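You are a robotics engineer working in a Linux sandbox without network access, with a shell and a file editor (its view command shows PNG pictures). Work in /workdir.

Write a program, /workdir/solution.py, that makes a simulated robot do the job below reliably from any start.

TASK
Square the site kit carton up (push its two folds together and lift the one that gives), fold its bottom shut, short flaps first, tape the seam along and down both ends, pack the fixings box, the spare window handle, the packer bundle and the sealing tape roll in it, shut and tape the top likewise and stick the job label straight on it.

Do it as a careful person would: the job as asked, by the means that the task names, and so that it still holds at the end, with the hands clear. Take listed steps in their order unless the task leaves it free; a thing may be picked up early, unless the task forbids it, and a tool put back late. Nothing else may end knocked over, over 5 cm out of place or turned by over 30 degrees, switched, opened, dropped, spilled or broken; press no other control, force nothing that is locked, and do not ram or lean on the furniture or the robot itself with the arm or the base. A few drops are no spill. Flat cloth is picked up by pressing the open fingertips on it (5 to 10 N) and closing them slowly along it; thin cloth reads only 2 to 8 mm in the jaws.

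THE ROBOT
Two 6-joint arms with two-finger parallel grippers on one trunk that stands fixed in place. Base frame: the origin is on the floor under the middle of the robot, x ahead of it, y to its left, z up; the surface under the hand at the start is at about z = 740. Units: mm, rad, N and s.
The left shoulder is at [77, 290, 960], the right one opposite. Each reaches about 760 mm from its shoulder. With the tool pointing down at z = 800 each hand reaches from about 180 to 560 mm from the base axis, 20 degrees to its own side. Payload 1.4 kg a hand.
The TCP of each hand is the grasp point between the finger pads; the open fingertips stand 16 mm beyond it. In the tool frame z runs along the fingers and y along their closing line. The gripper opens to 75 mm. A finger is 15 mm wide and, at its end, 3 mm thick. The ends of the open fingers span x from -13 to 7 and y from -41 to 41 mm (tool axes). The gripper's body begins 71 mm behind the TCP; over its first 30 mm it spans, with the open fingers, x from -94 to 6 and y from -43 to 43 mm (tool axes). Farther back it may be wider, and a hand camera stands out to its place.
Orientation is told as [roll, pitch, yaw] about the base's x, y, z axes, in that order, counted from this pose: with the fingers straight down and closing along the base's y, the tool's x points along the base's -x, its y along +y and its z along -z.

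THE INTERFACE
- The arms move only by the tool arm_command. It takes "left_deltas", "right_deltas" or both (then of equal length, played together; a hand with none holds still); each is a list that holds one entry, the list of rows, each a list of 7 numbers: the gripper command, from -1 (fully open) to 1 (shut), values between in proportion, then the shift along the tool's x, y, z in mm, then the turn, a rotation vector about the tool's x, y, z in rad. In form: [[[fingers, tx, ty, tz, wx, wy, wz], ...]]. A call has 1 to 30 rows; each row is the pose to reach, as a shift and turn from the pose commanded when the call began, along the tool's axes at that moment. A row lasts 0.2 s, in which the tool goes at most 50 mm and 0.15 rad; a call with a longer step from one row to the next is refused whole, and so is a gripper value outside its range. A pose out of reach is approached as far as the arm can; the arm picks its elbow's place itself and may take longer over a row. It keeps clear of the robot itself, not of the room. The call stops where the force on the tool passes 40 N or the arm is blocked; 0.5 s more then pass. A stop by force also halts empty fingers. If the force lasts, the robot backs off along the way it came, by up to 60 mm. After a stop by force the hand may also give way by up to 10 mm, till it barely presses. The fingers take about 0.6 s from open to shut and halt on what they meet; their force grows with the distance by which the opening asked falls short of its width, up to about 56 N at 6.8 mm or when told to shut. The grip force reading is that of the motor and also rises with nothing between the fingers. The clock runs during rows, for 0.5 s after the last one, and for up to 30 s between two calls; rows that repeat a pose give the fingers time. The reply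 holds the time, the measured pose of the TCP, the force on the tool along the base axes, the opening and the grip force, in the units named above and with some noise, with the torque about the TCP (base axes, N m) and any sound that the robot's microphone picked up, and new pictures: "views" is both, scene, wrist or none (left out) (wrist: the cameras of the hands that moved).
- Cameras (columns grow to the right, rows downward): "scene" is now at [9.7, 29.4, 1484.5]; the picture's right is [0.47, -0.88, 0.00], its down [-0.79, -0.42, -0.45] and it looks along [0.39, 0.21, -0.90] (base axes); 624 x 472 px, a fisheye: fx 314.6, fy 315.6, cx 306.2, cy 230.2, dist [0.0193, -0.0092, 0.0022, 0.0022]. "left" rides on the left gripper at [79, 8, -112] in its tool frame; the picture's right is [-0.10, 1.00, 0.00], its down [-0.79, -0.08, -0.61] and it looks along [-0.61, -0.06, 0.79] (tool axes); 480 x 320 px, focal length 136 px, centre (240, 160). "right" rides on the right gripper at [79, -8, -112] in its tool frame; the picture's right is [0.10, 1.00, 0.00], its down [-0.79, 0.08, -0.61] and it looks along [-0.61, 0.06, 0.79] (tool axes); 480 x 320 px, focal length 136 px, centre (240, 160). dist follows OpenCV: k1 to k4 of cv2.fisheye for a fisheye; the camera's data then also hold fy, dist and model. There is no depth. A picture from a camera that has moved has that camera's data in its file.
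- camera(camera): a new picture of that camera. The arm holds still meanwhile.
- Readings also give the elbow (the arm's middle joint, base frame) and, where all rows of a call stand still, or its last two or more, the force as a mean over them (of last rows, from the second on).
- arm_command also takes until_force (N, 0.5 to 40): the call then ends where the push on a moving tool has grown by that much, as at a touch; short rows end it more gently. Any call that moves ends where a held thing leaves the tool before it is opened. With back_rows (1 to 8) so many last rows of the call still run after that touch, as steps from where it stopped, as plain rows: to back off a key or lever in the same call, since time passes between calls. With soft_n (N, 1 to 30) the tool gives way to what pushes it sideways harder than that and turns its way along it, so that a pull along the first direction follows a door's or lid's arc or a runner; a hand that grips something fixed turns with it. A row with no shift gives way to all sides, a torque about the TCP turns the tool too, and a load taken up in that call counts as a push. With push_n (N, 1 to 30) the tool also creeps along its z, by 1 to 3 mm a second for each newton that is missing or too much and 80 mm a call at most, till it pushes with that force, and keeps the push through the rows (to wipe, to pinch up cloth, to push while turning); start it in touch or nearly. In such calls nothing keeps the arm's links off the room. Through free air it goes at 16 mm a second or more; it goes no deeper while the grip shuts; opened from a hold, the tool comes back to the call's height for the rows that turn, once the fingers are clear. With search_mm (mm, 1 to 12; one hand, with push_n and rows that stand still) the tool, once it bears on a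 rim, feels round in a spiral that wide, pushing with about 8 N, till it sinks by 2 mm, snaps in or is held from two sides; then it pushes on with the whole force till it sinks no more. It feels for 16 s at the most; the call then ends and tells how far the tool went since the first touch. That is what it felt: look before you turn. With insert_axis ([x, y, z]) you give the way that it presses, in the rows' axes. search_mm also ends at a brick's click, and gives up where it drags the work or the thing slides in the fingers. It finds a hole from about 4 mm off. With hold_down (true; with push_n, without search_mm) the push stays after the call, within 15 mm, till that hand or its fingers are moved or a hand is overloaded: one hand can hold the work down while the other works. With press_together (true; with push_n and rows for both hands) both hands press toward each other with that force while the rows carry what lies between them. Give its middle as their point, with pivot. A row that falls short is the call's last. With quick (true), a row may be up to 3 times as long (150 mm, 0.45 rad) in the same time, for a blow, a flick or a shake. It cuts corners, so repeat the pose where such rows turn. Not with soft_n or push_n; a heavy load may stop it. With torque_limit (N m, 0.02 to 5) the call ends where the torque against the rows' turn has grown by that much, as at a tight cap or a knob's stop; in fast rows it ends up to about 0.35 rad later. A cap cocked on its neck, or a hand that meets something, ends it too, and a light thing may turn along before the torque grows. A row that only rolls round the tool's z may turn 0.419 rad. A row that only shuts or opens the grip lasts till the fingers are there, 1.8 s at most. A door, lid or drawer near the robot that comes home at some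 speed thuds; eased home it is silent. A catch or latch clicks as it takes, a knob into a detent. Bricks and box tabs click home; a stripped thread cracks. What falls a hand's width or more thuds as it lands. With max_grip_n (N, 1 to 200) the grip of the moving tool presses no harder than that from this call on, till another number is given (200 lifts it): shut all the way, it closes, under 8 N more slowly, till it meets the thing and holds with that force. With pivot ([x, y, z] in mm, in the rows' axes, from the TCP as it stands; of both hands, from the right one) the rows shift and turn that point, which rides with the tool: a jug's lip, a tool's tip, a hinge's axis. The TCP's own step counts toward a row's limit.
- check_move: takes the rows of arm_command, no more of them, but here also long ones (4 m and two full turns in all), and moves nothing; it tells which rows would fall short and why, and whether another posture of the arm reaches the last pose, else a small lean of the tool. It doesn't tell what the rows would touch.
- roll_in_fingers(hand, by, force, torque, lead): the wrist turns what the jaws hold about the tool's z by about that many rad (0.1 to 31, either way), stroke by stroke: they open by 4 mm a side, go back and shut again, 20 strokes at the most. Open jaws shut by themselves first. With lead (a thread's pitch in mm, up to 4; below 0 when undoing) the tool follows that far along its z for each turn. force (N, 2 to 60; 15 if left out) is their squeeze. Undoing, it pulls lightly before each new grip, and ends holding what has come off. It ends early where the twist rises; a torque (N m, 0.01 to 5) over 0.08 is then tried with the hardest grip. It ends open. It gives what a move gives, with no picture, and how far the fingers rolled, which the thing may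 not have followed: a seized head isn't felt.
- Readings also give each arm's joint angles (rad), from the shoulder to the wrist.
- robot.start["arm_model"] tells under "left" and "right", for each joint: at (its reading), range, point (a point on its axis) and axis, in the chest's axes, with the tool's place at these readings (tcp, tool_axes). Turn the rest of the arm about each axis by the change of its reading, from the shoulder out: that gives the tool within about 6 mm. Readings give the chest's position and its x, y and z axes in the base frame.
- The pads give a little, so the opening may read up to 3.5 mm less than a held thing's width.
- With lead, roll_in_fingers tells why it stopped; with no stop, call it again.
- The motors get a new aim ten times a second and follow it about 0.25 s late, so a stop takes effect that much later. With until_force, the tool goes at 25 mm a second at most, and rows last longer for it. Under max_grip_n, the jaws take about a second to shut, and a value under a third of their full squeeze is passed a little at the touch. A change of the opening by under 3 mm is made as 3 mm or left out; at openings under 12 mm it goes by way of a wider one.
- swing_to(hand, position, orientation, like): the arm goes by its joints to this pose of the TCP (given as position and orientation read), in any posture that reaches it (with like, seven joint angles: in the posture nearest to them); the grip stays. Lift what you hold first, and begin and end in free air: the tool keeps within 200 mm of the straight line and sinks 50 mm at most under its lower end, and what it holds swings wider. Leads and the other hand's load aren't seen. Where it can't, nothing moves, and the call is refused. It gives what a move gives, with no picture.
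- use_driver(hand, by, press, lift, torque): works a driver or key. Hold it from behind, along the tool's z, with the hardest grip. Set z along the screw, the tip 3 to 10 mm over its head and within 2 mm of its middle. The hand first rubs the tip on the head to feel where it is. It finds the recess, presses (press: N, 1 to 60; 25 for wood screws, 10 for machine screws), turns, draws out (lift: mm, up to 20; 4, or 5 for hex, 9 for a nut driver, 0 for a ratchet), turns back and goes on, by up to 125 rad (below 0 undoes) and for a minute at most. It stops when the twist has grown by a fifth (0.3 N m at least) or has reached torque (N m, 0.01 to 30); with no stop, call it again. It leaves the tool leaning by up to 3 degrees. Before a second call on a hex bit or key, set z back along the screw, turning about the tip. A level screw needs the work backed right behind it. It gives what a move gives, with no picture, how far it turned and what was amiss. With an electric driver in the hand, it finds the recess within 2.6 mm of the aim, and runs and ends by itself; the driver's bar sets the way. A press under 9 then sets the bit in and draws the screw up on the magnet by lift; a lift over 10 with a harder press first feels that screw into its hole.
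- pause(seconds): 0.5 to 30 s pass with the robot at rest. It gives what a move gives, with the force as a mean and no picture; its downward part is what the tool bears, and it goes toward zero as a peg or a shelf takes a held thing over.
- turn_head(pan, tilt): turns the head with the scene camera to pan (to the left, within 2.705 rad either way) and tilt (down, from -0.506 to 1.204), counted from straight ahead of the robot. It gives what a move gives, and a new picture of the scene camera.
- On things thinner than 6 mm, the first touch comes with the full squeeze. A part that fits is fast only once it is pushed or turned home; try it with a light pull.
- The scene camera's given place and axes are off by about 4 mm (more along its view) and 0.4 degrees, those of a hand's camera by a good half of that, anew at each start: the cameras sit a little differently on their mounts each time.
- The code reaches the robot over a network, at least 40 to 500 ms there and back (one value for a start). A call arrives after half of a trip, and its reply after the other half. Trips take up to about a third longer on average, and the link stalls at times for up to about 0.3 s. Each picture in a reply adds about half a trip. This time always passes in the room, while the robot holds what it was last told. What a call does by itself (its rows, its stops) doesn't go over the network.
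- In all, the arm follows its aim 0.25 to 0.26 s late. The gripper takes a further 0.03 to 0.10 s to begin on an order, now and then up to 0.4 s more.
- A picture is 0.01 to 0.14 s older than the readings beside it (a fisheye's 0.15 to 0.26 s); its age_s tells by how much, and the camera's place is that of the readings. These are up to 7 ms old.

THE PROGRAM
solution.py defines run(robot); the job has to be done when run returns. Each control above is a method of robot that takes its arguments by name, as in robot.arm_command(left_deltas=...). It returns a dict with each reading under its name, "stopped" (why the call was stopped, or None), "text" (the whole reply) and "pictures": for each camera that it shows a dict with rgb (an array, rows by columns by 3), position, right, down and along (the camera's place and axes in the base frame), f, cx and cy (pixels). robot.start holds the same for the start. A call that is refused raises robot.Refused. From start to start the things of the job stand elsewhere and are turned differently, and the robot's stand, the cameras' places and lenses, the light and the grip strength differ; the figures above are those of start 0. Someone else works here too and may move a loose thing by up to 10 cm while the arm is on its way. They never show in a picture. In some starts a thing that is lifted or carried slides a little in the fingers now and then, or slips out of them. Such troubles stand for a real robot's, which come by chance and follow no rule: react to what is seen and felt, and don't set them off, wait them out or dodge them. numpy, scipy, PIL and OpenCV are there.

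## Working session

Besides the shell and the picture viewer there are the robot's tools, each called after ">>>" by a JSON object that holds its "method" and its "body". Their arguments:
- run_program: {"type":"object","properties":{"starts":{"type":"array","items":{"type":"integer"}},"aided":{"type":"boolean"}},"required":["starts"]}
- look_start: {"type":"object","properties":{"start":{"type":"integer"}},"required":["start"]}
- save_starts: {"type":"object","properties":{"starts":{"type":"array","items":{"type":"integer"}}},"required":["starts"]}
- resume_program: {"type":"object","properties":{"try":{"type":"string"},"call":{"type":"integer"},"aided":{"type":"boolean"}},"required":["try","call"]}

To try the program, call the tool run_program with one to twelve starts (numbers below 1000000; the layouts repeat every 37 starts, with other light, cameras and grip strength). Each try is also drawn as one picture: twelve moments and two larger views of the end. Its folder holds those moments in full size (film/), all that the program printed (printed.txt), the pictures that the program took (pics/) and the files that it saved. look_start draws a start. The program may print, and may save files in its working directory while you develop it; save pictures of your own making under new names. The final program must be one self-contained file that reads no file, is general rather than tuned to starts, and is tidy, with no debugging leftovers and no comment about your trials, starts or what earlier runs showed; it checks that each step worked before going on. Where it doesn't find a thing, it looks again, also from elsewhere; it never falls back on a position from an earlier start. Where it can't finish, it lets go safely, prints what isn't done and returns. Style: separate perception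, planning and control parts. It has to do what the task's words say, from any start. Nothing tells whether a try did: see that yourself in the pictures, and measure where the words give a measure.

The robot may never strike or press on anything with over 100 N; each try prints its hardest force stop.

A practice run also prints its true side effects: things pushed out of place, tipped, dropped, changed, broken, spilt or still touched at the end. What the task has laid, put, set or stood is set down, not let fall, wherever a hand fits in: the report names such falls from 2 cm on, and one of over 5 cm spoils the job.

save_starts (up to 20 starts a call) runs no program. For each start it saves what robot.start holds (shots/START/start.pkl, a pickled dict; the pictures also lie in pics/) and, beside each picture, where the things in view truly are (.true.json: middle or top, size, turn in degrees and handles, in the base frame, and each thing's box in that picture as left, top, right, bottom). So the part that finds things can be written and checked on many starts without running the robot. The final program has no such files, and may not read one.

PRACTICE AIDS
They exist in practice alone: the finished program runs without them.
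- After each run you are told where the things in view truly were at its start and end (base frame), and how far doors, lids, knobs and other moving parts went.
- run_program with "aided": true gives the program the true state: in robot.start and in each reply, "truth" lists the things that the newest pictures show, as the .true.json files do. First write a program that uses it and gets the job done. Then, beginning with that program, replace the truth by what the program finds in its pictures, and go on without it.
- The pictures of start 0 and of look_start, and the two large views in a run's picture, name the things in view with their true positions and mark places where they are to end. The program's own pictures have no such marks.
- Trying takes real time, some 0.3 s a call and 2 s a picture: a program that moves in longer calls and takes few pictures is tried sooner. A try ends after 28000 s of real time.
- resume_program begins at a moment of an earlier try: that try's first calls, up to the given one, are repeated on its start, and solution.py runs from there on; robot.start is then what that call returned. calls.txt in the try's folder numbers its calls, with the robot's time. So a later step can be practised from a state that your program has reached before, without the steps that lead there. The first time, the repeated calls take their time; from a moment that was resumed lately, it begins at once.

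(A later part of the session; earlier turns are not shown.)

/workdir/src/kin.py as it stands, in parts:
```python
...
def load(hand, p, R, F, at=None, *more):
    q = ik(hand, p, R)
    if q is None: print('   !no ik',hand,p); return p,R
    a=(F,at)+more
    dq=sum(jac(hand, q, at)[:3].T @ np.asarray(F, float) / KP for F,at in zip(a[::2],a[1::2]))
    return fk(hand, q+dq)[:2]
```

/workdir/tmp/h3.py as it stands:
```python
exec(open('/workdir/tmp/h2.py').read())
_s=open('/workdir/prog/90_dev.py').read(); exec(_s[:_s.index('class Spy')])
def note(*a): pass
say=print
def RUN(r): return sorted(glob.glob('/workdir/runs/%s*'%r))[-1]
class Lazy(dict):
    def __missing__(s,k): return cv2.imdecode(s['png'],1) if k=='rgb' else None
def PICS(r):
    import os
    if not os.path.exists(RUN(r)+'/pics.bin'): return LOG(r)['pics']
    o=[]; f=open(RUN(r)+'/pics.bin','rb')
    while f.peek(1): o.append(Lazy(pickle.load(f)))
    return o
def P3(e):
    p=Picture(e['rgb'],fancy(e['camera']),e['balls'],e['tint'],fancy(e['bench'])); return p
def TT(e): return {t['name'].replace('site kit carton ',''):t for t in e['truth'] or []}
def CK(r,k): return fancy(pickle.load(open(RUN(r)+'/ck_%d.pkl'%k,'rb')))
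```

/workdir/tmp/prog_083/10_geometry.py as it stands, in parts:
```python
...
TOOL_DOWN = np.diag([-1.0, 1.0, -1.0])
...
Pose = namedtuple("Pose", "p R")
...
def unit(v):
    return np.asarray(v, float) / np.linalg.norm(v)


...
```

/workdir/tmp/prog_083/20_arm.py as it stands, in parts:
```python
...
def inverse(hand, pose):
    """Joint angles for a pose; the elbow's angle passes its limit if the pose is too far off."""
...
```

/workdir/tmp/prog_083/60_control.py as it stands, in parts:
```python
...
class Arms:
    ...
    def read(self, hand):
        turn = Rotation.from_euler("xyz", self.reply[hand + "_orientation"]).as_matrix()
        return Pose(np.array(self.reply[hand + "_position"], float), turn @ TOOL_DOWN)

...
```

View /workdir/tmp/m.png

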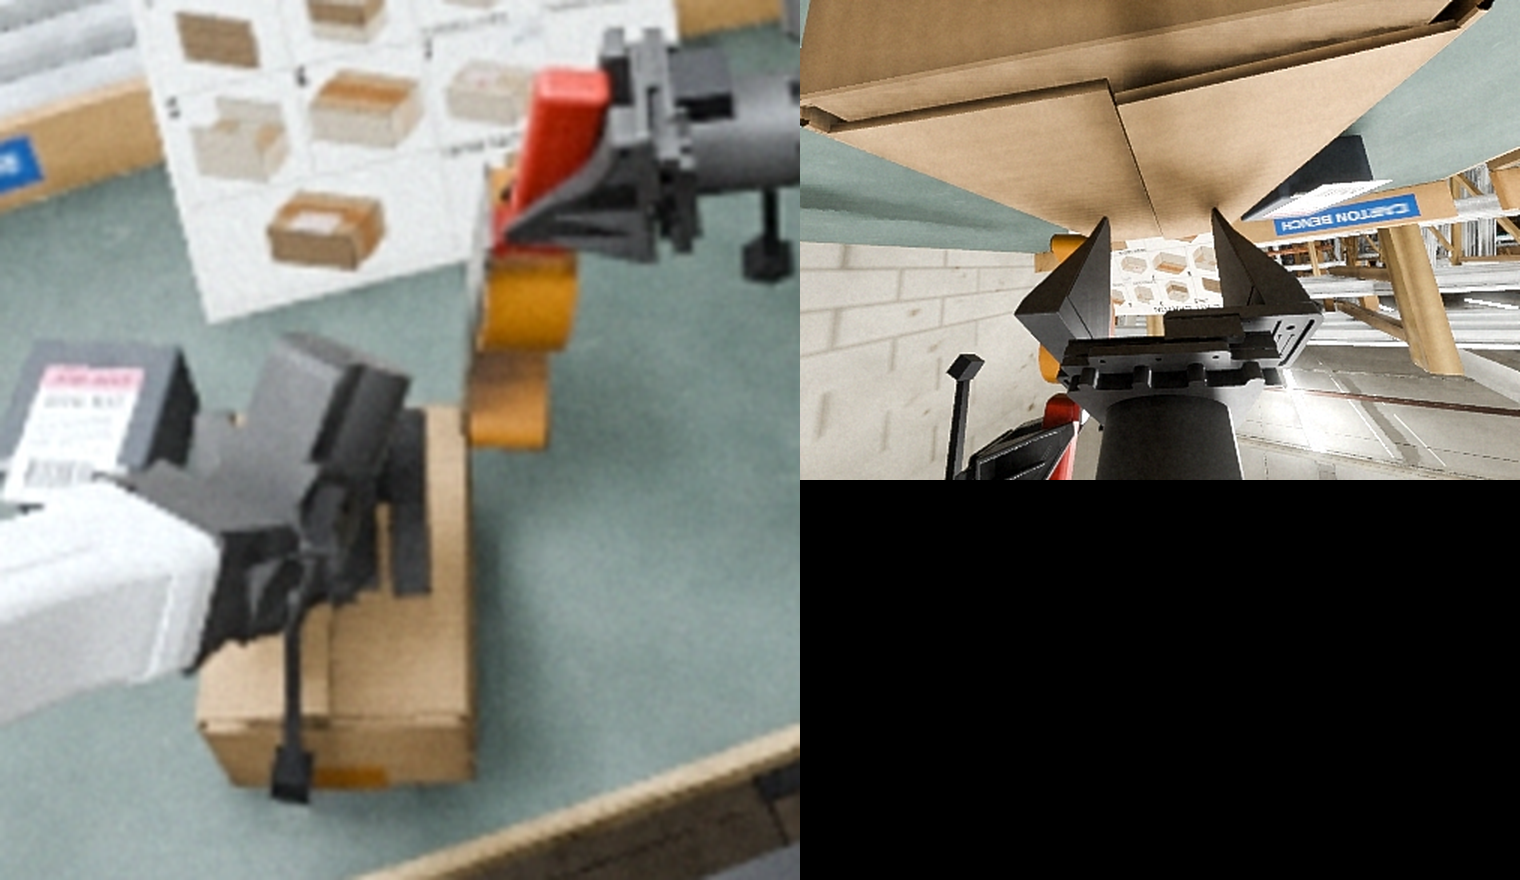

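```bash
cd /workdir && grep -h " felt \[0. 1" runs/08[1-4]*/notes.txt | awk '{printf "%.0f ", $NF}'; echo; cat > tmp/b4.py <<'EOF'
exec(open('/workdir/tmp/h3.py').read())
rows=[]
for f in sorted(glob.glob('/workdir/runs/08[1-4]*/log.pkl')):
    C=pickle.load(open(f,'rb'))['calls']
    for a,b in zip(C,C[1:]):
        if a['name']!='arm_command' or a['reply'].get('stopped'): continue
        h='right'
        if not 18<a['reply'][h+'_opening']<24: continue
        t0,t1=a['told'][h][2],b['told'][h][2]; mv=np.array(t1[0])-t0[0]
        if np.linalg.norm(mv)<2: continue
        lag=np.array(t1[0])-a['reply'][h+'_position']; F=np.array(a['reply'][h+'_force'])
        R=Rotation.from_euler('xyz',a['reply'][h+'_orientation']).as_matrix()@TOOL_DOWN
        dq=inverse(h,Pose(np.array(t1[0]),np.array(t1[1])))-np.delete(a['reply'][h+'_joint angles'],2)
        rows.append((lag@unit(mv),np.linalg.norm(lag),np.linalg.norm(F),np.linalg.norm(mv),np.abs(dq).max(),f.split('/')[-2][-3:],a['n'],[s.split(':')[0] for s in a['stack'][3:7]],np.round(a['reply'][h+'_position'])))
for r in sorted(rows,key=lambda r:-r[0])[:16]: print('along %.0f lag %.0f F %.1f mv %.0f dq %.2f'%r[:5],*r[5:])
print()
for r in sorted(rows,key=lambda r:-r[1])[:8]: print('along %.0f lag %.0f F %.1f mv %.0f dq %.2f'%r[:5],*r[5:])
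print()
for r in [r for r in sorted(rows,key=lambda r:-r[1]) if 'go' in r[7] and r[2]<7][:10]: print('along %.0f lag %.0f F %.1f mv %.0f dq %.2f'%r[:5],*r[5:])
EOF
python3 tmp/b4.py
```

```text
-8 -4 3 3 -0 3 -2 -3 -4 -2 1 -2 -3 -4 3 3 3 -5 -6 1 3 4 6 5 1 3 1 0 -3 2 -9 -1 4 3 2 2 1 -0 1 -5 -2 -3 2 3 4 3 2 3 1 1 4 -7 -8 -8 5 4 -0 1 -2 4 9 13 14 2 7 8 7 7 -0 -0 
along 65 lag 66 F 5.8 mv 23 dq 0.06 382 944 ['go', 'go', 'over_the_far_edge', 'run_the_gun_over'] [ 567.   78. 1033.]
along 65 lag 65 F 5.2 mv 23 dq 0.08 325 858 ['go', 'go', 'over_the_far_edge', 'run_the_gun_over'] [ 561.  120. 1055.]
along 62 lag 64 F 6.7 mv 23 dq 0.07 308 841 ['go', 'go', 'over_the_far_edge', 'run_the_gun_over'] [ 565.   71. 1039.]
along 62 lag 63 F 5.4 mv 23 dq 0.06 436 763 ['go', 'go', 'over_the_far_edge', 'run_the_gun_over'] [ 570.   53. 1050.]
along 62 lag 63 F 6.6 mv 23 dq 0.07 397 830 ['go', 'go', 'over_the_far_edge', 'run_the_gun_over'] [ 554.   73. 1065.]
along 61 lag 63 F 6.1 mv 24 dq 0.07 419 844 ['go', 'go', 'over_the_far_edge', 'run_the_gun_over'] [ 567.   60. 1039.]
along 60 lag 63 F 8.1 mv 26 dq 0.14 415 461 ['go', 'go', 'cut', 'run_the_gun_over'] [ 181. -111. 1066.]
along 59 lag 60 F 8.5 mv 28 dq 0.12 403 472 ['go', 'go', 'cut', 'run_the_gun_over'] [ 211.  -64. 1031.]
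along 59 lag 60 F 6.4 mv 20 dq 0.08 406 766 ['go', 'go', 'over_the_far_edge', 'run_the_gun_over'] [ 572.  109. 1052.]
along 58 lag 59 F 7.9 mv 28 dq 0.11 354 557 ['go', 'go', 'cut', 'run_the_gun_over'] [ 215.   -3. 1028.]
along 57 lag 58 F 9.7 mv 28 dq 0.14 431 822 ['go', 'go', 'cut', 'run_the_gun_over'] [214.  21. 962.]
along 57 lag 59 F 5.4 mv 33 dq 0.06 325 833 ['go', 'go', 'find_carton', 'run_the_gun_over'] [ 507.  127. 1055.]
along 55 lag 62 F 5.8 mv 26 dq 0.16 304 1125 ['go', 'go', 'lean', 'up_the_far_end'] [ 564.   22. 1044.]
along 55 lag 56 F 8.5 mv 28 dq 0.12 382 588 ['go', 'go', 'cut', 'run_the_gun_over'] [ 199.  -60. 1011.]
along 55 lag 55 F 9.8 mv 27 dq 0.14 439 853 ['go', 'go', 'cut', 'run_the_gun_over'] [221.  22. 963.]
along 55 lag 56 F 7.2 mv 28 dq 0.11 306 433 ['go', 'go', 'cut', 'run_the_gun_over'] [ 210.   32. 1041.]

along -48 lag 77 F 5.5 mv 292 dq 0.12 308 903 ['put', 'withdraw', 'tape', 'attempt'] [ 515.   29. 1249.]
along 35 lag 70 F 9.1 mv 13 dq 0.16 406 762 ['go', 'go', 'up_the_far_end', 'run_the_gun_over'] [ 568.  107. 1019.]
along 33 lag 70 F 10.3 mv 8 dq 0.16 415 988 ['go', 'go', 'up_the_far_end', 'run_the_gun_over'] [ 545.   65. 1040.]
along 38 lag 70 F 9.1 mv 10 dq 0.16 325 854 ['go', 'go', 'up_the_far_end', 'run_the_gun_over'] [ 560.  118. 1027.]
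along 32 lag 69 F 9.9 mv 12 dq 0.16 415 986 ['go', 'go', 'up_the_far_end', 'run_the_gun_over'] [ 545.   64. 1033.]
along 31 lag 69 F 9.7 mv 8 dq 0.16 419 841 ['go', 'go', 'up_the_far_end', 'run_the_gun_over'] [ 566.   59. 1013.]
along 35 lag 69 F 9.8 mv 11 dq 0.15 382 941 ['go', 'go', 'up_the_far_end', 'run_the_gun_over'] [ 563.   74. 1011.]
along 33 lag 69 F 9.0 mv 10 dq 0.16 406 763 ['go', 'go', 'up_the_far_end', 'run_the_gun_over'] [ 568.  108. 1032.]

along 65 lag 66 F 5.8 mv 23 dq 0.06 382 944 ['go', 'go', 'over_the_far_edge', 'run_the_gun_over'] [ 567.   78. 1033.]
along 65 lag 65 F 5.2 mv 23 dq 0.08 325 858 ['go', 'go', 'over_the_far_edge', 'run_the_gun_over'] [ 561.  120. 1055.]
along 62 lag 64 F 6.7 mv 23 dq 0.07 308 841 ['go', 'go', 'over_the_far_edge', 'run_the_gun_over'] [ 565.   71. 1039.]
along 62 lag 63 F 6.6 mv 23 dq 0.07 397 830 ['go', 'go', 'over_the_far_edge', 'run_the_gun_over'] [ 554.   73. 1065.]
along 62 lag 63 F 5.4 mv 23 dq 0.06 436 763 ['go', 'go', 'over_the_far_edge', 'run_the_gun_over'] [ 570.   53. 1050.]
along 61 lag 63 F 6.1 mv 24 dq 0.07 419 844 ['go', 'go', 'over_the_far_edge', 'run_the_gun_over'] [ 567.   60. 1039.]
along 55 lag 62 F 5.8 mv 26 dq 0.16 304 1125 ['go', 'go', 'lean', 'up_the_far_end'] [ 564.   22. 1044.]
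along 54 lag 62 F 6.5 mv 26 dq 0.14 304 996 ['go', 'go', 'lean', 'up_the_far_end'] [ 562.   24. 1046.]
along 8 lag 61 F 5.9 mv 28 dq 0.10 406 768 ['go', 'go', 'over_the_far_edge', 'run_the_gun_over'] [ 546.  121. 1054.]
along 30 lag 61 F 5.0 mv 3 dq 0.10 406 769 ['go', 'go', 'over_the_far_edge', 'run_the_gun_over'] [ 546.  119. 1056.]
```

```bash
cd /workdir; ls; wc -l prog/*
```

```text
__pycache__
build.sh
dry.py
exp.py
exp_gunpick.py
exp_sq.py
exp_tape1.py
exp_tape2.py
exp_tape3.py
exp_turn.py
mk.sh
mont.py
n.sh
pics
prog
runs
sheet.py
shots
solution.py
src
start0
tmp
tools_mont.py
tools_tab.py
    36 prog/00_head.py
   158 prog/10_geometry.py
   156 prog/20_arm.py
   168 prog/30_things.py
   433 prog/40_camera.py
   363 prog/45_moves.py
   617 prog/50_plan.py
   263 prog/60_control.py
   365 prog/65_skills.py
   486 prog/70_job.py
    64 prog/90_dev.py
    33 prog/95_exp.py
  3142 total
```

```bash
cd /workdir; cat prog/70_job.py
```

```text
# --------------------------------------------------------------------------------------
# The job
# --------------------------------------------------------------------------------------

Held = namedtuple("Held", "thing grasp")  # the thing as it lay before it was picked up


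class Workshop:
    """Keeps track of the things, and handles them: it looks, plans, moves and checks."""

    def __init__(self, robot):
        self.arms = Arms(robot)
        self.eyes = Eyes(robot, self.arms)
        self.skills = Skills(self.arms)
        self.bench = None
        self.things = {}  # what lies or stands on the bench, by name
        self.held = {}  # by hand
        self.maybe = []  # what else the carton may have become
        self.lost = []  # things that have slipped or been moved, and are yet to be found
        self.doubted = None  # what last seemed moved; if a clear view finds it unmoved, that counts
        self.homes = {}  # where each thing was first picked up, by name
        self.packed = []

    @property
    def plan(self):
        return Planner(self.bench, self.things)

    def others(self, *names):
        return [thing for name, thing in self.things.items() if name not in names]

    def boxes(self, *names):
        return boxes_of(self.others(*names)) + bench_top()

    def seek(self, expected, picture, anywhere=False):
        """Finds a thing: as it should be, near there, in other shapes, anywhere on the bench, and
        with the head turned. The farther it has to go, the less it asks of the fit."""
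        def tries():
            if not anywhere:
                yield 0.78, find(picture, expected, others, 0)
                yield 0.76, find(picture, shapes, others, 130, kind in GRIPS)
            for pan, enough in ((None, 0.62), (0.3, 0.5), (-0.6, 0.5)):
                yield enough, find(self.eyes.head(pan) if pan else picture, middle, others, 660, True)

        kind, best = expected[0].kind, Choice(0.0, None)
        shapes = expected if anywhere else expected + reshaped(expected[-1])
        others = self.others(kind.name)
        middle = [thing.moved(thing.spot._replace(x=self.bench.spot.x - 80, y=self.bench.spot.y))
                  for thing in shapes]
        for enough, found in tries():
            best = max(best, found, key=lambda choice: choice.merit)
            if best.merit >= enough - 0.15 * (kind in GRIPS):
                break
        return best.option_or(f"the {kind.name} is not seen")

    def survey(self):
        for hand in SIDE:
            self.arms.swing(hand, resting(hand))
        self.bench = self.eyes.find_bench()
        picture = self.eyes.head()
        back = Thing(LEAFLET, self.bench.spot._replace(x=self.bench.spot.x + BENCH_DEPTH / 3))
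        self.things[LEAFLET.name] = search(picture, back, [], 250, LEAFLET.yaws)[0]
        for kind in (LYING, GUN, FEEDER, *CONTENTS):
            unplaced = Thing(kind, self.bench.spot, (2.0,) if kind is LYING else ())
            self.things[kind.name] = self.seek([unplaced], picture, anywhere=True)
        if slots_favour(picture, self.things["carton"]) < 0:
            self.things["carton"] = turned_round(self.things["carton"])

    def calibrate(self):
        for hand in SIDE:
            sightings = []
            for pose in viewpoints(hand):
                self.arms.travel(hand, pose, self.boxes())
                sightings.append(self.eyes.sighting(hand))
            self.arms.rest(self.boxes())
            calibration, fit = fit_hand(hand, sightings, [self.bench, *self.others()])
            note('cal',hand,fit.support,fit.points,fit.values[:6]*1000,fit.values[6:9])
            expect(fit.support > 0.4, f"the {hand} hand's pictures do not agree with the head's")
            self.arms.calibration[hand] = calibration

    def look(self, name="carton"):
        """Finds one thing for sure and the others as far as they show, with the arms out of sight."""
        self.arms.rest(self.boxes())
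        picture = self.eyes.head()
        expected = [self.things["carton"], *self.maybe]
        carton = self.seek(expected, picture)
        if carton.kind is LYING and (is_flat(carton) or is_square(carton)) and all(
                abs(wrap(carton.spot.yaw - thing.spot.yaw)) > 90 for thing in expected):
            carton = turned_round(carton)
        self.things["carton"], self.maybe = carton, []
        while self.lost:
            self.find_again(self.lost[-1], picture)
            self.lost.pop()
        for thing in self.others("carton", LEAFLET.name):
            others = self.others(thing.kind.name)
            found, fit = refine([picture], thing, others)
            if thing.kind.name == name:
                found = self.seek([thing], picture)
            elif fit.points < 30 or fit.support < 0.6:
                found = fit.points >= 30 and find(picture, [thing], others, 130, True).option
            self.things[thing.kind.name] = found or thing
        note('look',[(n[:4],np.array(t.spot).round().tolist()) for n,t in self.things.items()])
        return self.things[name]

    def find_again(self, thing, picture):
        """A thing that was lost over the open carton and doesn't lie beside it is in it."""
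        carton = self.things["carton"]
        if carton.kind is UPRIGHT and thing.kind in CONTENTS and gap_on_bench(*(
                each.boxes()[0] for each in (carton, thing))) < 0:
            beside = find(picture, [thing], self.others(thing.kind.name), 220, True)
            if beside.merit < 0.65:
                self.packed.append(thing.kind)
                return
        self.things[thing.kind.name] = self.seek([thing], picture)

    def confirm(self, thing, hand=None):
        """Checks that a thing has not been moved while the hands came. With a hand's camera,
        it gives the thing as that hand has to meet it."""
        others = self.others(thing.kind.name)
        if hand:
            found, fit = refine([self.eyes.wrist(hand)], thing, others)
            note('confirm',thing.kind.name,hand,np.array(found.spot)-thing.spot,fit.support,fit.points)
            if fits(fit) and apart(found.spot, thing.spot) < 18:
                return found
        cleared = self.doubted and self.doubted.kind is thing.kind and near(self.doubted.spot, thing.spot, 3, 2)
        if not cleared and (has_moved(self.eyes.head(), thing, others)
                            or hand and fit.support < 0.3 and fit.points > 30):
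            self.doubted = thing
            if thing.kind.name != "carton":
                self.lost.append(thing)
            raise Trouble(f"the {thing.kind.name} has been moved")
        return thing

    def track(self, carton, leeway=0.0):
        """Where the carton is that the hands hold shut, if it is seen to have slid by over a leeway."""
        picture, shut = self.eyes.head(), [carton._replace(angles=SHUT)]
        found = first_good((find(picture, shut, self.others("carton"), radius) for radius in (0, 50)), 0.7)
        if found.merit > 0.7 and not near(found.option.spot, carton.spot, leeway, leeway / 3):
            note('slid',np.array(found.option.spot)-carton.spot)
            self.things["carton"] = carton = carton.moved(found.option.spot)
        return carton

    def approach(self, aims, opening=0.0):
        self.arms.fingers(**dict.fromkeys(aims, opening))
        for hand, aim in aims.items():
            self.arms.travel(hand, aim.pose, self.boxes())

    def take(self, hand, thing, grasp):
        self.approach({hand: Aim(above(compose(thing.frame, grasp), HOVER))}, jaws_for(thing.kind, grasp))
        seen = self.confirm(thing, hand)
        self.homes.setdefault(thing.kind.name, thing.spot)
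        self.skills.grip(hand, seen, grasp)
        return seen

    def pick(self, hand, thing, grasp):
        self.held[hand] = Held(self.take(hand, thing, grasp), grasp)
        del self.things[thing.kind.name]
        self.skills.lift(hand, HOVER)
        expect(self.skills.holds(hand), f"the {thing.kind.name} has slipped")

    def put(self, hand, target):
        thing, grasp = self.held[hand]
        pose = compose(target, grasp)
        self.arms.travel(hand, above(pose, 45), self.boxes())
        self.skills.set_down(hand, pose, 45)
        self.things[thing.kind.name] = thing.moved(spot_of(target))
        del self.held[hand]

    def move_thing(self, way):
        """Carries out a drag or a transfer."""
        name = way.thing.kind.name
        if isinstance(way, Drag):
            self.approach({press.hand: pressing_on(press, way.thing.spot, 40) for press in way.presses})
            self.confirm(way.thing)
            self.things[name] = way.thing.moved(way.spot)
            self.maybe = [way.thing] if name == "carton" else []
            self.skills.drag(way)
        elif is_slid(way.thing.kind, way.grasp):
            gun = self.take(way.hand, way.thing, way.grasp)
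            self.things[name] = gun.moved(spot_of(way.target))
            self.skills.slide(way.hand, gun, way.grasp, spot_of(way.target))
        else:
            self.pick(way.hand, way.thing, way.grasp)
            self.put(way.hand, way.target)

    def shift(self, choice):
        hold, landed = choice.option_or("no hold is found for the carton")
        note('shift',choice.merit,np.array(landed.spot),hold[-2:])
        carton = self.things["carton"]
        if isinstance(hold, FlapHold):
            self.approach({"left": by_the_flap(hold, 0, 55)}, 44.0)
        else:
            self.approach({hand: beside(hand, hold) for hand in SIDE})
        self.confirm(carton)
        self.things["carton"], self.maybe = landed, [carton]
        if isinstance(hold, FlapHold):
            self.skills.move_by_the_flap(hold)
        else:
            self.skills.shift(hold)

    def bring(self, spot_for):
        """Carries the standing carton until it is where a planner's method wants it."""
        for _ in range(5):
            carton = self.look()
            spot = spot_for(self.plan, carton)
            if spot == carton.spot:
                return carton
            self.shift(self.plan.carry(carton, spot))
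        raise Trouble("the carton does not get to its place")

    def withdraw(self):
        """Stops pushing, puts back what the hands hold, and takes them clear of wherever the carton may be."""
        self.arms.relax()
        if self.held:
            self.arms.wait(2.5)  # jaws that have lost a thing take a while to shut
        boxes = boxes_of(self.others() + self.maybe)
        for hand in list(self.held):
            if not self.skills.holds(hand):
                thing, grasp = self.held.pop(hand)
                self.arms.load[hand] = NOTHING
                self.lost.append(thing.moved(spot_of(compose(self.arms.pose(hand), seen_from(grasp, BASE)))))
        for hand in SIDE:
            if hand not in self.held and 1 < self.arms.opening(hand) and self.arms.asked[hand] == 0:
                self.arms.fingers(**{hand: min(self.arms.opening(hand) + 20, WIDE_OPEN)})
                self.arms.load[hand] = NOTHING
            if gap_to_boxes(self.arms.balls(hand), boxes) < 12:
                self.arms.back_off(hand)
        for hand in sorted(SIDE, key=self.held.__contains__):
            if hand in self.held:
                self.put(hand, self.held[hand].thing.frame)
            self.arms.rest(self.boxes() + boxes_of(self.maybe), [hand])


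class Job(Workshop):
    """The steps of the job. Each starts from what it sees, so that it can be tried again."""

    def __init__(self, robot):
        super().__init__(robot)
        self.pinch = None  # how the label is held

    def prepare(self):
        self.survey()
        self.calibrate()

    def make_room(self):
        for _ in range(10):
            self.look()
            way = self.plan.clearing()
            if way is None:
                return
            self.move_thing(way)

    def square(self):
        for _ in range(7):
            lying = self.look()
            spot = self.plan.squaring_spot(lying) if lying.kind is LYING else lying.spot
            if spot != lying.spot:
                self.move_thing(self.plan.drag(lying, spot).option_or("the carton can't be dragged"))
            elif is_square(lying):
                return lying
            else:
                self.approach({hand: before_fold(hand, lying) for hand in SIDE})
                self.confirm(lying)
                self.things["carton"], self.maybe = lying._replace(angles=(90.0,)), [lying]
                self.skills.open_up(lying)
        raise Trouble("the carton does not stay square")

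    def turn_bottom_up(self):
        for _ in range(4):
            carton = self.square()
            if carton.kind is UPSIDE_DOWN:
                return
            self.shift(self.plan.stand_up(carton))
        raise Trouble("the carton does not stand up")

    def turn_upright(self):
        for _ in range(7):
            carton = self.look()
            if carton.kind is UPRIGHT:
                return
            self.shift(self.plan.tip_upright(carton) if carton.kind is ON_END else self.plan.tip_on_end(carton))
        raise Trouble("the carton does not turn over")

    def fold_short_flaps(self):
        carton = self.bring(Planner.folding_spot)
        self.approach({hand: on_short_flap(hand, carton, 0, gap=22) for hand in SIDE})
        carton = self.confirm(carton)
        self.maybe = [carton._replace(angles=(85.0, 85.0, *carton.angles[2:]))]
        angles = np.linspace(0, OVERBEND[carton.kind], 13)
        expect(self.skills.bend_flaps(on_short_flap, carton, angles, 30), "the short flaps do not go down")
        self.things["carton"] = self.maybe.pop()

    def crease(self, carton, side):
        def start():
            return carton.angles[2 if side > 0 else 3]

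        crease = self.plan.crease(carton, side).option_or("a long flap is out of reach")
        self.approach({crease.hand: creasing(crease, carton, start(), 55)}, 44.0)
        carton = self.confirm(carton)
        rests = (CREASE_REST, carton.angles[3]) if side > 0 else (carton.angles[2], CREASE_REST)
        self.things["carton"] = carton._replace(angles=(*carton.angles[:2], *rests))
        self.skills.crease(crease, carton, start())

    def fold_long_flaps(self):
        if min(self.look().angles[:2]) < 70:
            self.fold_short_flaps()
        carton = self.bring(Planner.taping_spot)
        for side in uncreased(carton):
            self.crease(carton, side)
            carton = self.look()
        start = min(carton.angles[2:])
        self.approach({hand: on_long_flap(hand, carton, start, gap=25) for hand in SIDE})
        carton = self.confirm(carton)
        if not self.skills.bend_flaps(on_long_flap, carton, np.linspace(start, 90, 7), 10):
            self.things["carton"] = carton._replace(angles=(60.0, 60.0, *carton.angles[2:]))
            raise Trouble("the long flaps do not go down")
        self.things["carton"] = carton._replace(angles=(88.0, 88.0, LONG_FLAP_REST, LONG_FLAP_REST))

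    def lay_gun_to_hand(self):
        for enough in (0.8, 0.5, 0.5, 0.2):
            gun = self.look(GUN.name)
            if self.plan.to_hand(gun) > enough:
                return gun
            self.move_thing(self.plan.gun_to_hand().option_or("the tape gun is out of reach"))
        raise Trouble("the tape gun can't be laid to hand")

    def taped(self):
        carton = self.look()
        seam, end = tape_share(self.eyes.head(), carton)
        note('taped',seam,end,np.array(carton.angles))
        return min(carton.angles) > 75 and seam > 0.8 and end > 0.5

    def tape(self):
        if not self.taped():
            self.run_the_gun_over()
            self.withdraw()
            expect(self.taped(), "the tape does not lie along the seam and down the end")

    def run_the_gun_over(self):
        self.lay_gun_to_hand()
        carton = self.bring(Planner.taping_spot)
        self.pick("right", self.things[GUN.name], TAPING_GRASP)
        self.approach({"left": astride_seam(carton, 70)}, WIDE_OPEN)
        carton = self.confirm(carton)
        expect(self.skills.hold_shut(carton, astride_seam) < 20, "the flaps do not stay down")
        carton = self.track(carton)
        taping = Taping(self.arms, carton)
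        taping.find_carton(self.boxes())
        taping.up_the_far_end()
        taping.over_the_far_edge()
        self.skills.follow({"left": [astride_seam(carton, 0), astride_seam(carton, 35)]})
        self.arms.fingers(left=0.0)
        self.skills.follow({"left": [beside_seam(carton, 45)]}, 12)
        self.skills.hold_shut(carton, beside_seam)
        taping.carton = carton = self.track(carton, 8)
        taping.down_the_near_end(taping.along_the_seam())
        self.things["carton"], self.maybe = carton._replace(angles=SHUT), [carton]
        expect(taping.cut(), "the tape is not cut")
        self.skills.follow({"left": [beside_seam(carton), beside_seam(carton, 50)]})
        self.arms.rest(self.boxes(), ["left"])

    def pack(self, kind):
        for _ in range(4):
            carton = self.look() if self.packed else self.bring(Planner.packing_spot)
            if kind in self.packed:
                return
            self.look(kind.name)
            way = self.plan.packing(kind)
            if way.target.p[2] == TABLE:
                self.move_thing(way)
                continue
            self.pick(way.hand, way.thing, way.grasp)
            height = OVER_FLAPS - way.target.p[2]
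            self.arms.travel(way.hand, above(compose(way.target, way.grasp), height), self.boxes())
            frame, berth = self.confirm(carton).frame, seen_from(carton.frame, way.target)
            self.skills.set_down(way.hand, compose(compose(frame, berth), way.grasp), height,
                                 BERTHS[kind].aside * frame.R[:, 1])
            del self.held[way.hand]
            self.packed.append(kind)
            return
        raise Trouble(f"the {kind.name} can't be brought into reach")

    def put_gun_back(self):
        for leeway in (28, 34, 38, 42):
            gun = self.look(GUN.name)
            if near(gun.spot, self.homes[GUN.name], leeway, 0.58 * leeway):
                return
            self.move_thing(self.plan.gun_home(self.homes[GUN.name]).option_or("the tape gun's place is out of reach"))
        raise Trouble("the tape gun is not back in its place")

    def take_label(self):
        carton = self.bring(Planner.labelling_spot)
        pinch = self.plan.labelling(carton).option_or("the label is out of reach")
        feeder = self.look(FEEDER.name)
        self.approach({pinch.hand: pinching(pinch, label_frame(feeder), *LABEL_PEEL[0], back=50)}, 32.0)
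        frame = label_frame(self.confirm(feeder))
        self.skills.peel_label(pinch, frame)
        self.approach({pinch.hand: pinching(pinch, compose(rim(carton), pinch.place), *LABEL_LAY[0])})
        left_behind = find_label(self.eyes.head(), frame)[1]
        note('feeder',left_behind.support,left_behind.points)
        expect(left_behind.points < 20 or left_behind.support < 0.6, "the label has stayed on its feeder")
        self.pinch = pinch

    def lay_label(self):
        """The other hand presses the label's far part on before the fingers let its end go."""
        pinch, carton = self.pinch, self.things["carton"]
        if self.arms.asked[pinch.hand] > 0:
            return
        if self.arms.at_rest(pinch.hand):
            carton = self.look()
            self.approach({pinch.hand: pinching(pinch, compose(rim(carton), pinch.place), *LABEL_LAY[0])})
        target, other = compose(rim(self.confirm(carton)), pinch.place), OTHER[pinch.hand]
        for way in LABEL_LAY:
            self.arms.settle(pinch.hand, pinching(pinch, target, *way), 2, step=4)
        self.approach({other: on_label(other, carton, target, 35, 50)})
        self.skills.press_label(other, carton, target, 35)
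        self.skills.let_label_go(pinch, target)
        self.skills.follow({other: [on_label(other, carton, target, 35, 50)]})

    def label_on(self, carton):
        target = compose(rim(carton), self.pinch.place)
        label, fit = find_label(self.eyes.head(), target)
        note('label',np.array(label.spot)-spot_of(target),fit.support,fit.points)
        expect(fits(fit), "the label is not seen on the carton")
        return pose_of(label.spot, target.p[2])

    def press_label_on(self):
        carton, hand = self.look(), OTHER[self.pinch.hand]
        label = self.label_on(carton)
        self.approach({hand: on_label(hand, carton, label, 48, 50)})
        for x in range(48, -49, -16):
            self.skills.press_label(hand, carton, label, x)
            self.skills.follow({hand: [on_label(hand, carton, label, x, 22)]})
        carton = self.look()
        skew = wrap(spot_of(self.label_on(carton)).yaw - carton.spot.yaw, 180)
        if abs(skew) > 6:
            print(f"The label has stuck {abs(skew):.0f} degrees askew.")

    def steps(self):
        shutting = (("fold the {} short flaps", self.fold_short_flaps),
                    ("fold the {} long flaps", self.fold_long_flaps), ("tape the {}", self.tape))
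        return [("find the things", self.prepare),
                ("make room", self.make_room),
                ("square the carton up", self.square),
                ("turn its bottom up", self.turn_bottom_up),
                *((what.format("bottom"), step) for what, step in shutting),
                ("turn it upright", self.turn_upright),
                *(("pack the " + kind.name, functools.partial(self.pack, kind)) for kind in CONTENTS),
                *((what.format("top"), step) for what, step in shutting),
                ("take the label", self.take_label),
                ("lay it on the carton", self.lay_label),
                ("press it on", self.press_label_on),
                ("put the tape gun back", self.put_gun_back)]

    def attempt(self, step, patience=4):
        """Runs a step, and after a trouble takes the hands clear and runs it again. What has only
        slipped is picked up again more often."""
        troubles = []
        while True:
            try:
                if troubles:
                    self.withdraw()
                return step()
            except (Trouble, self.arms.robot.Refused) as trouble:
                say('TROUBLE',trouble)
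                troubles.append(0.4 if re.search("left the tool|has slipped", str(trouble)) else 1.0)
                if sum(troubles) > patience:
                    raise Trouble(str(trouble)) from None

    def leave(self):
        """Leaves an unfinished job as tidy as it can be left."""
        for step in (self.withdraw, self.put_gun_back) if GUN.name in self.homes else (self.withdraw,):
            with contextlib.suppress(Trouble):
                self.attempt(step, 1)


def run(robot):
    job = Job(robot)
    steps = job.steps()
    for n, (_, step) in enumerate(steps):
        try:
            job.attempt(step)
        except Trouble as trouble:
            job.leave()
            print(f"Stopped because {trouble}. Not done:", "; ".join(name for name, _ in steps[n:]))
            return
    print("The carton is packed, taped and labelled.")
```

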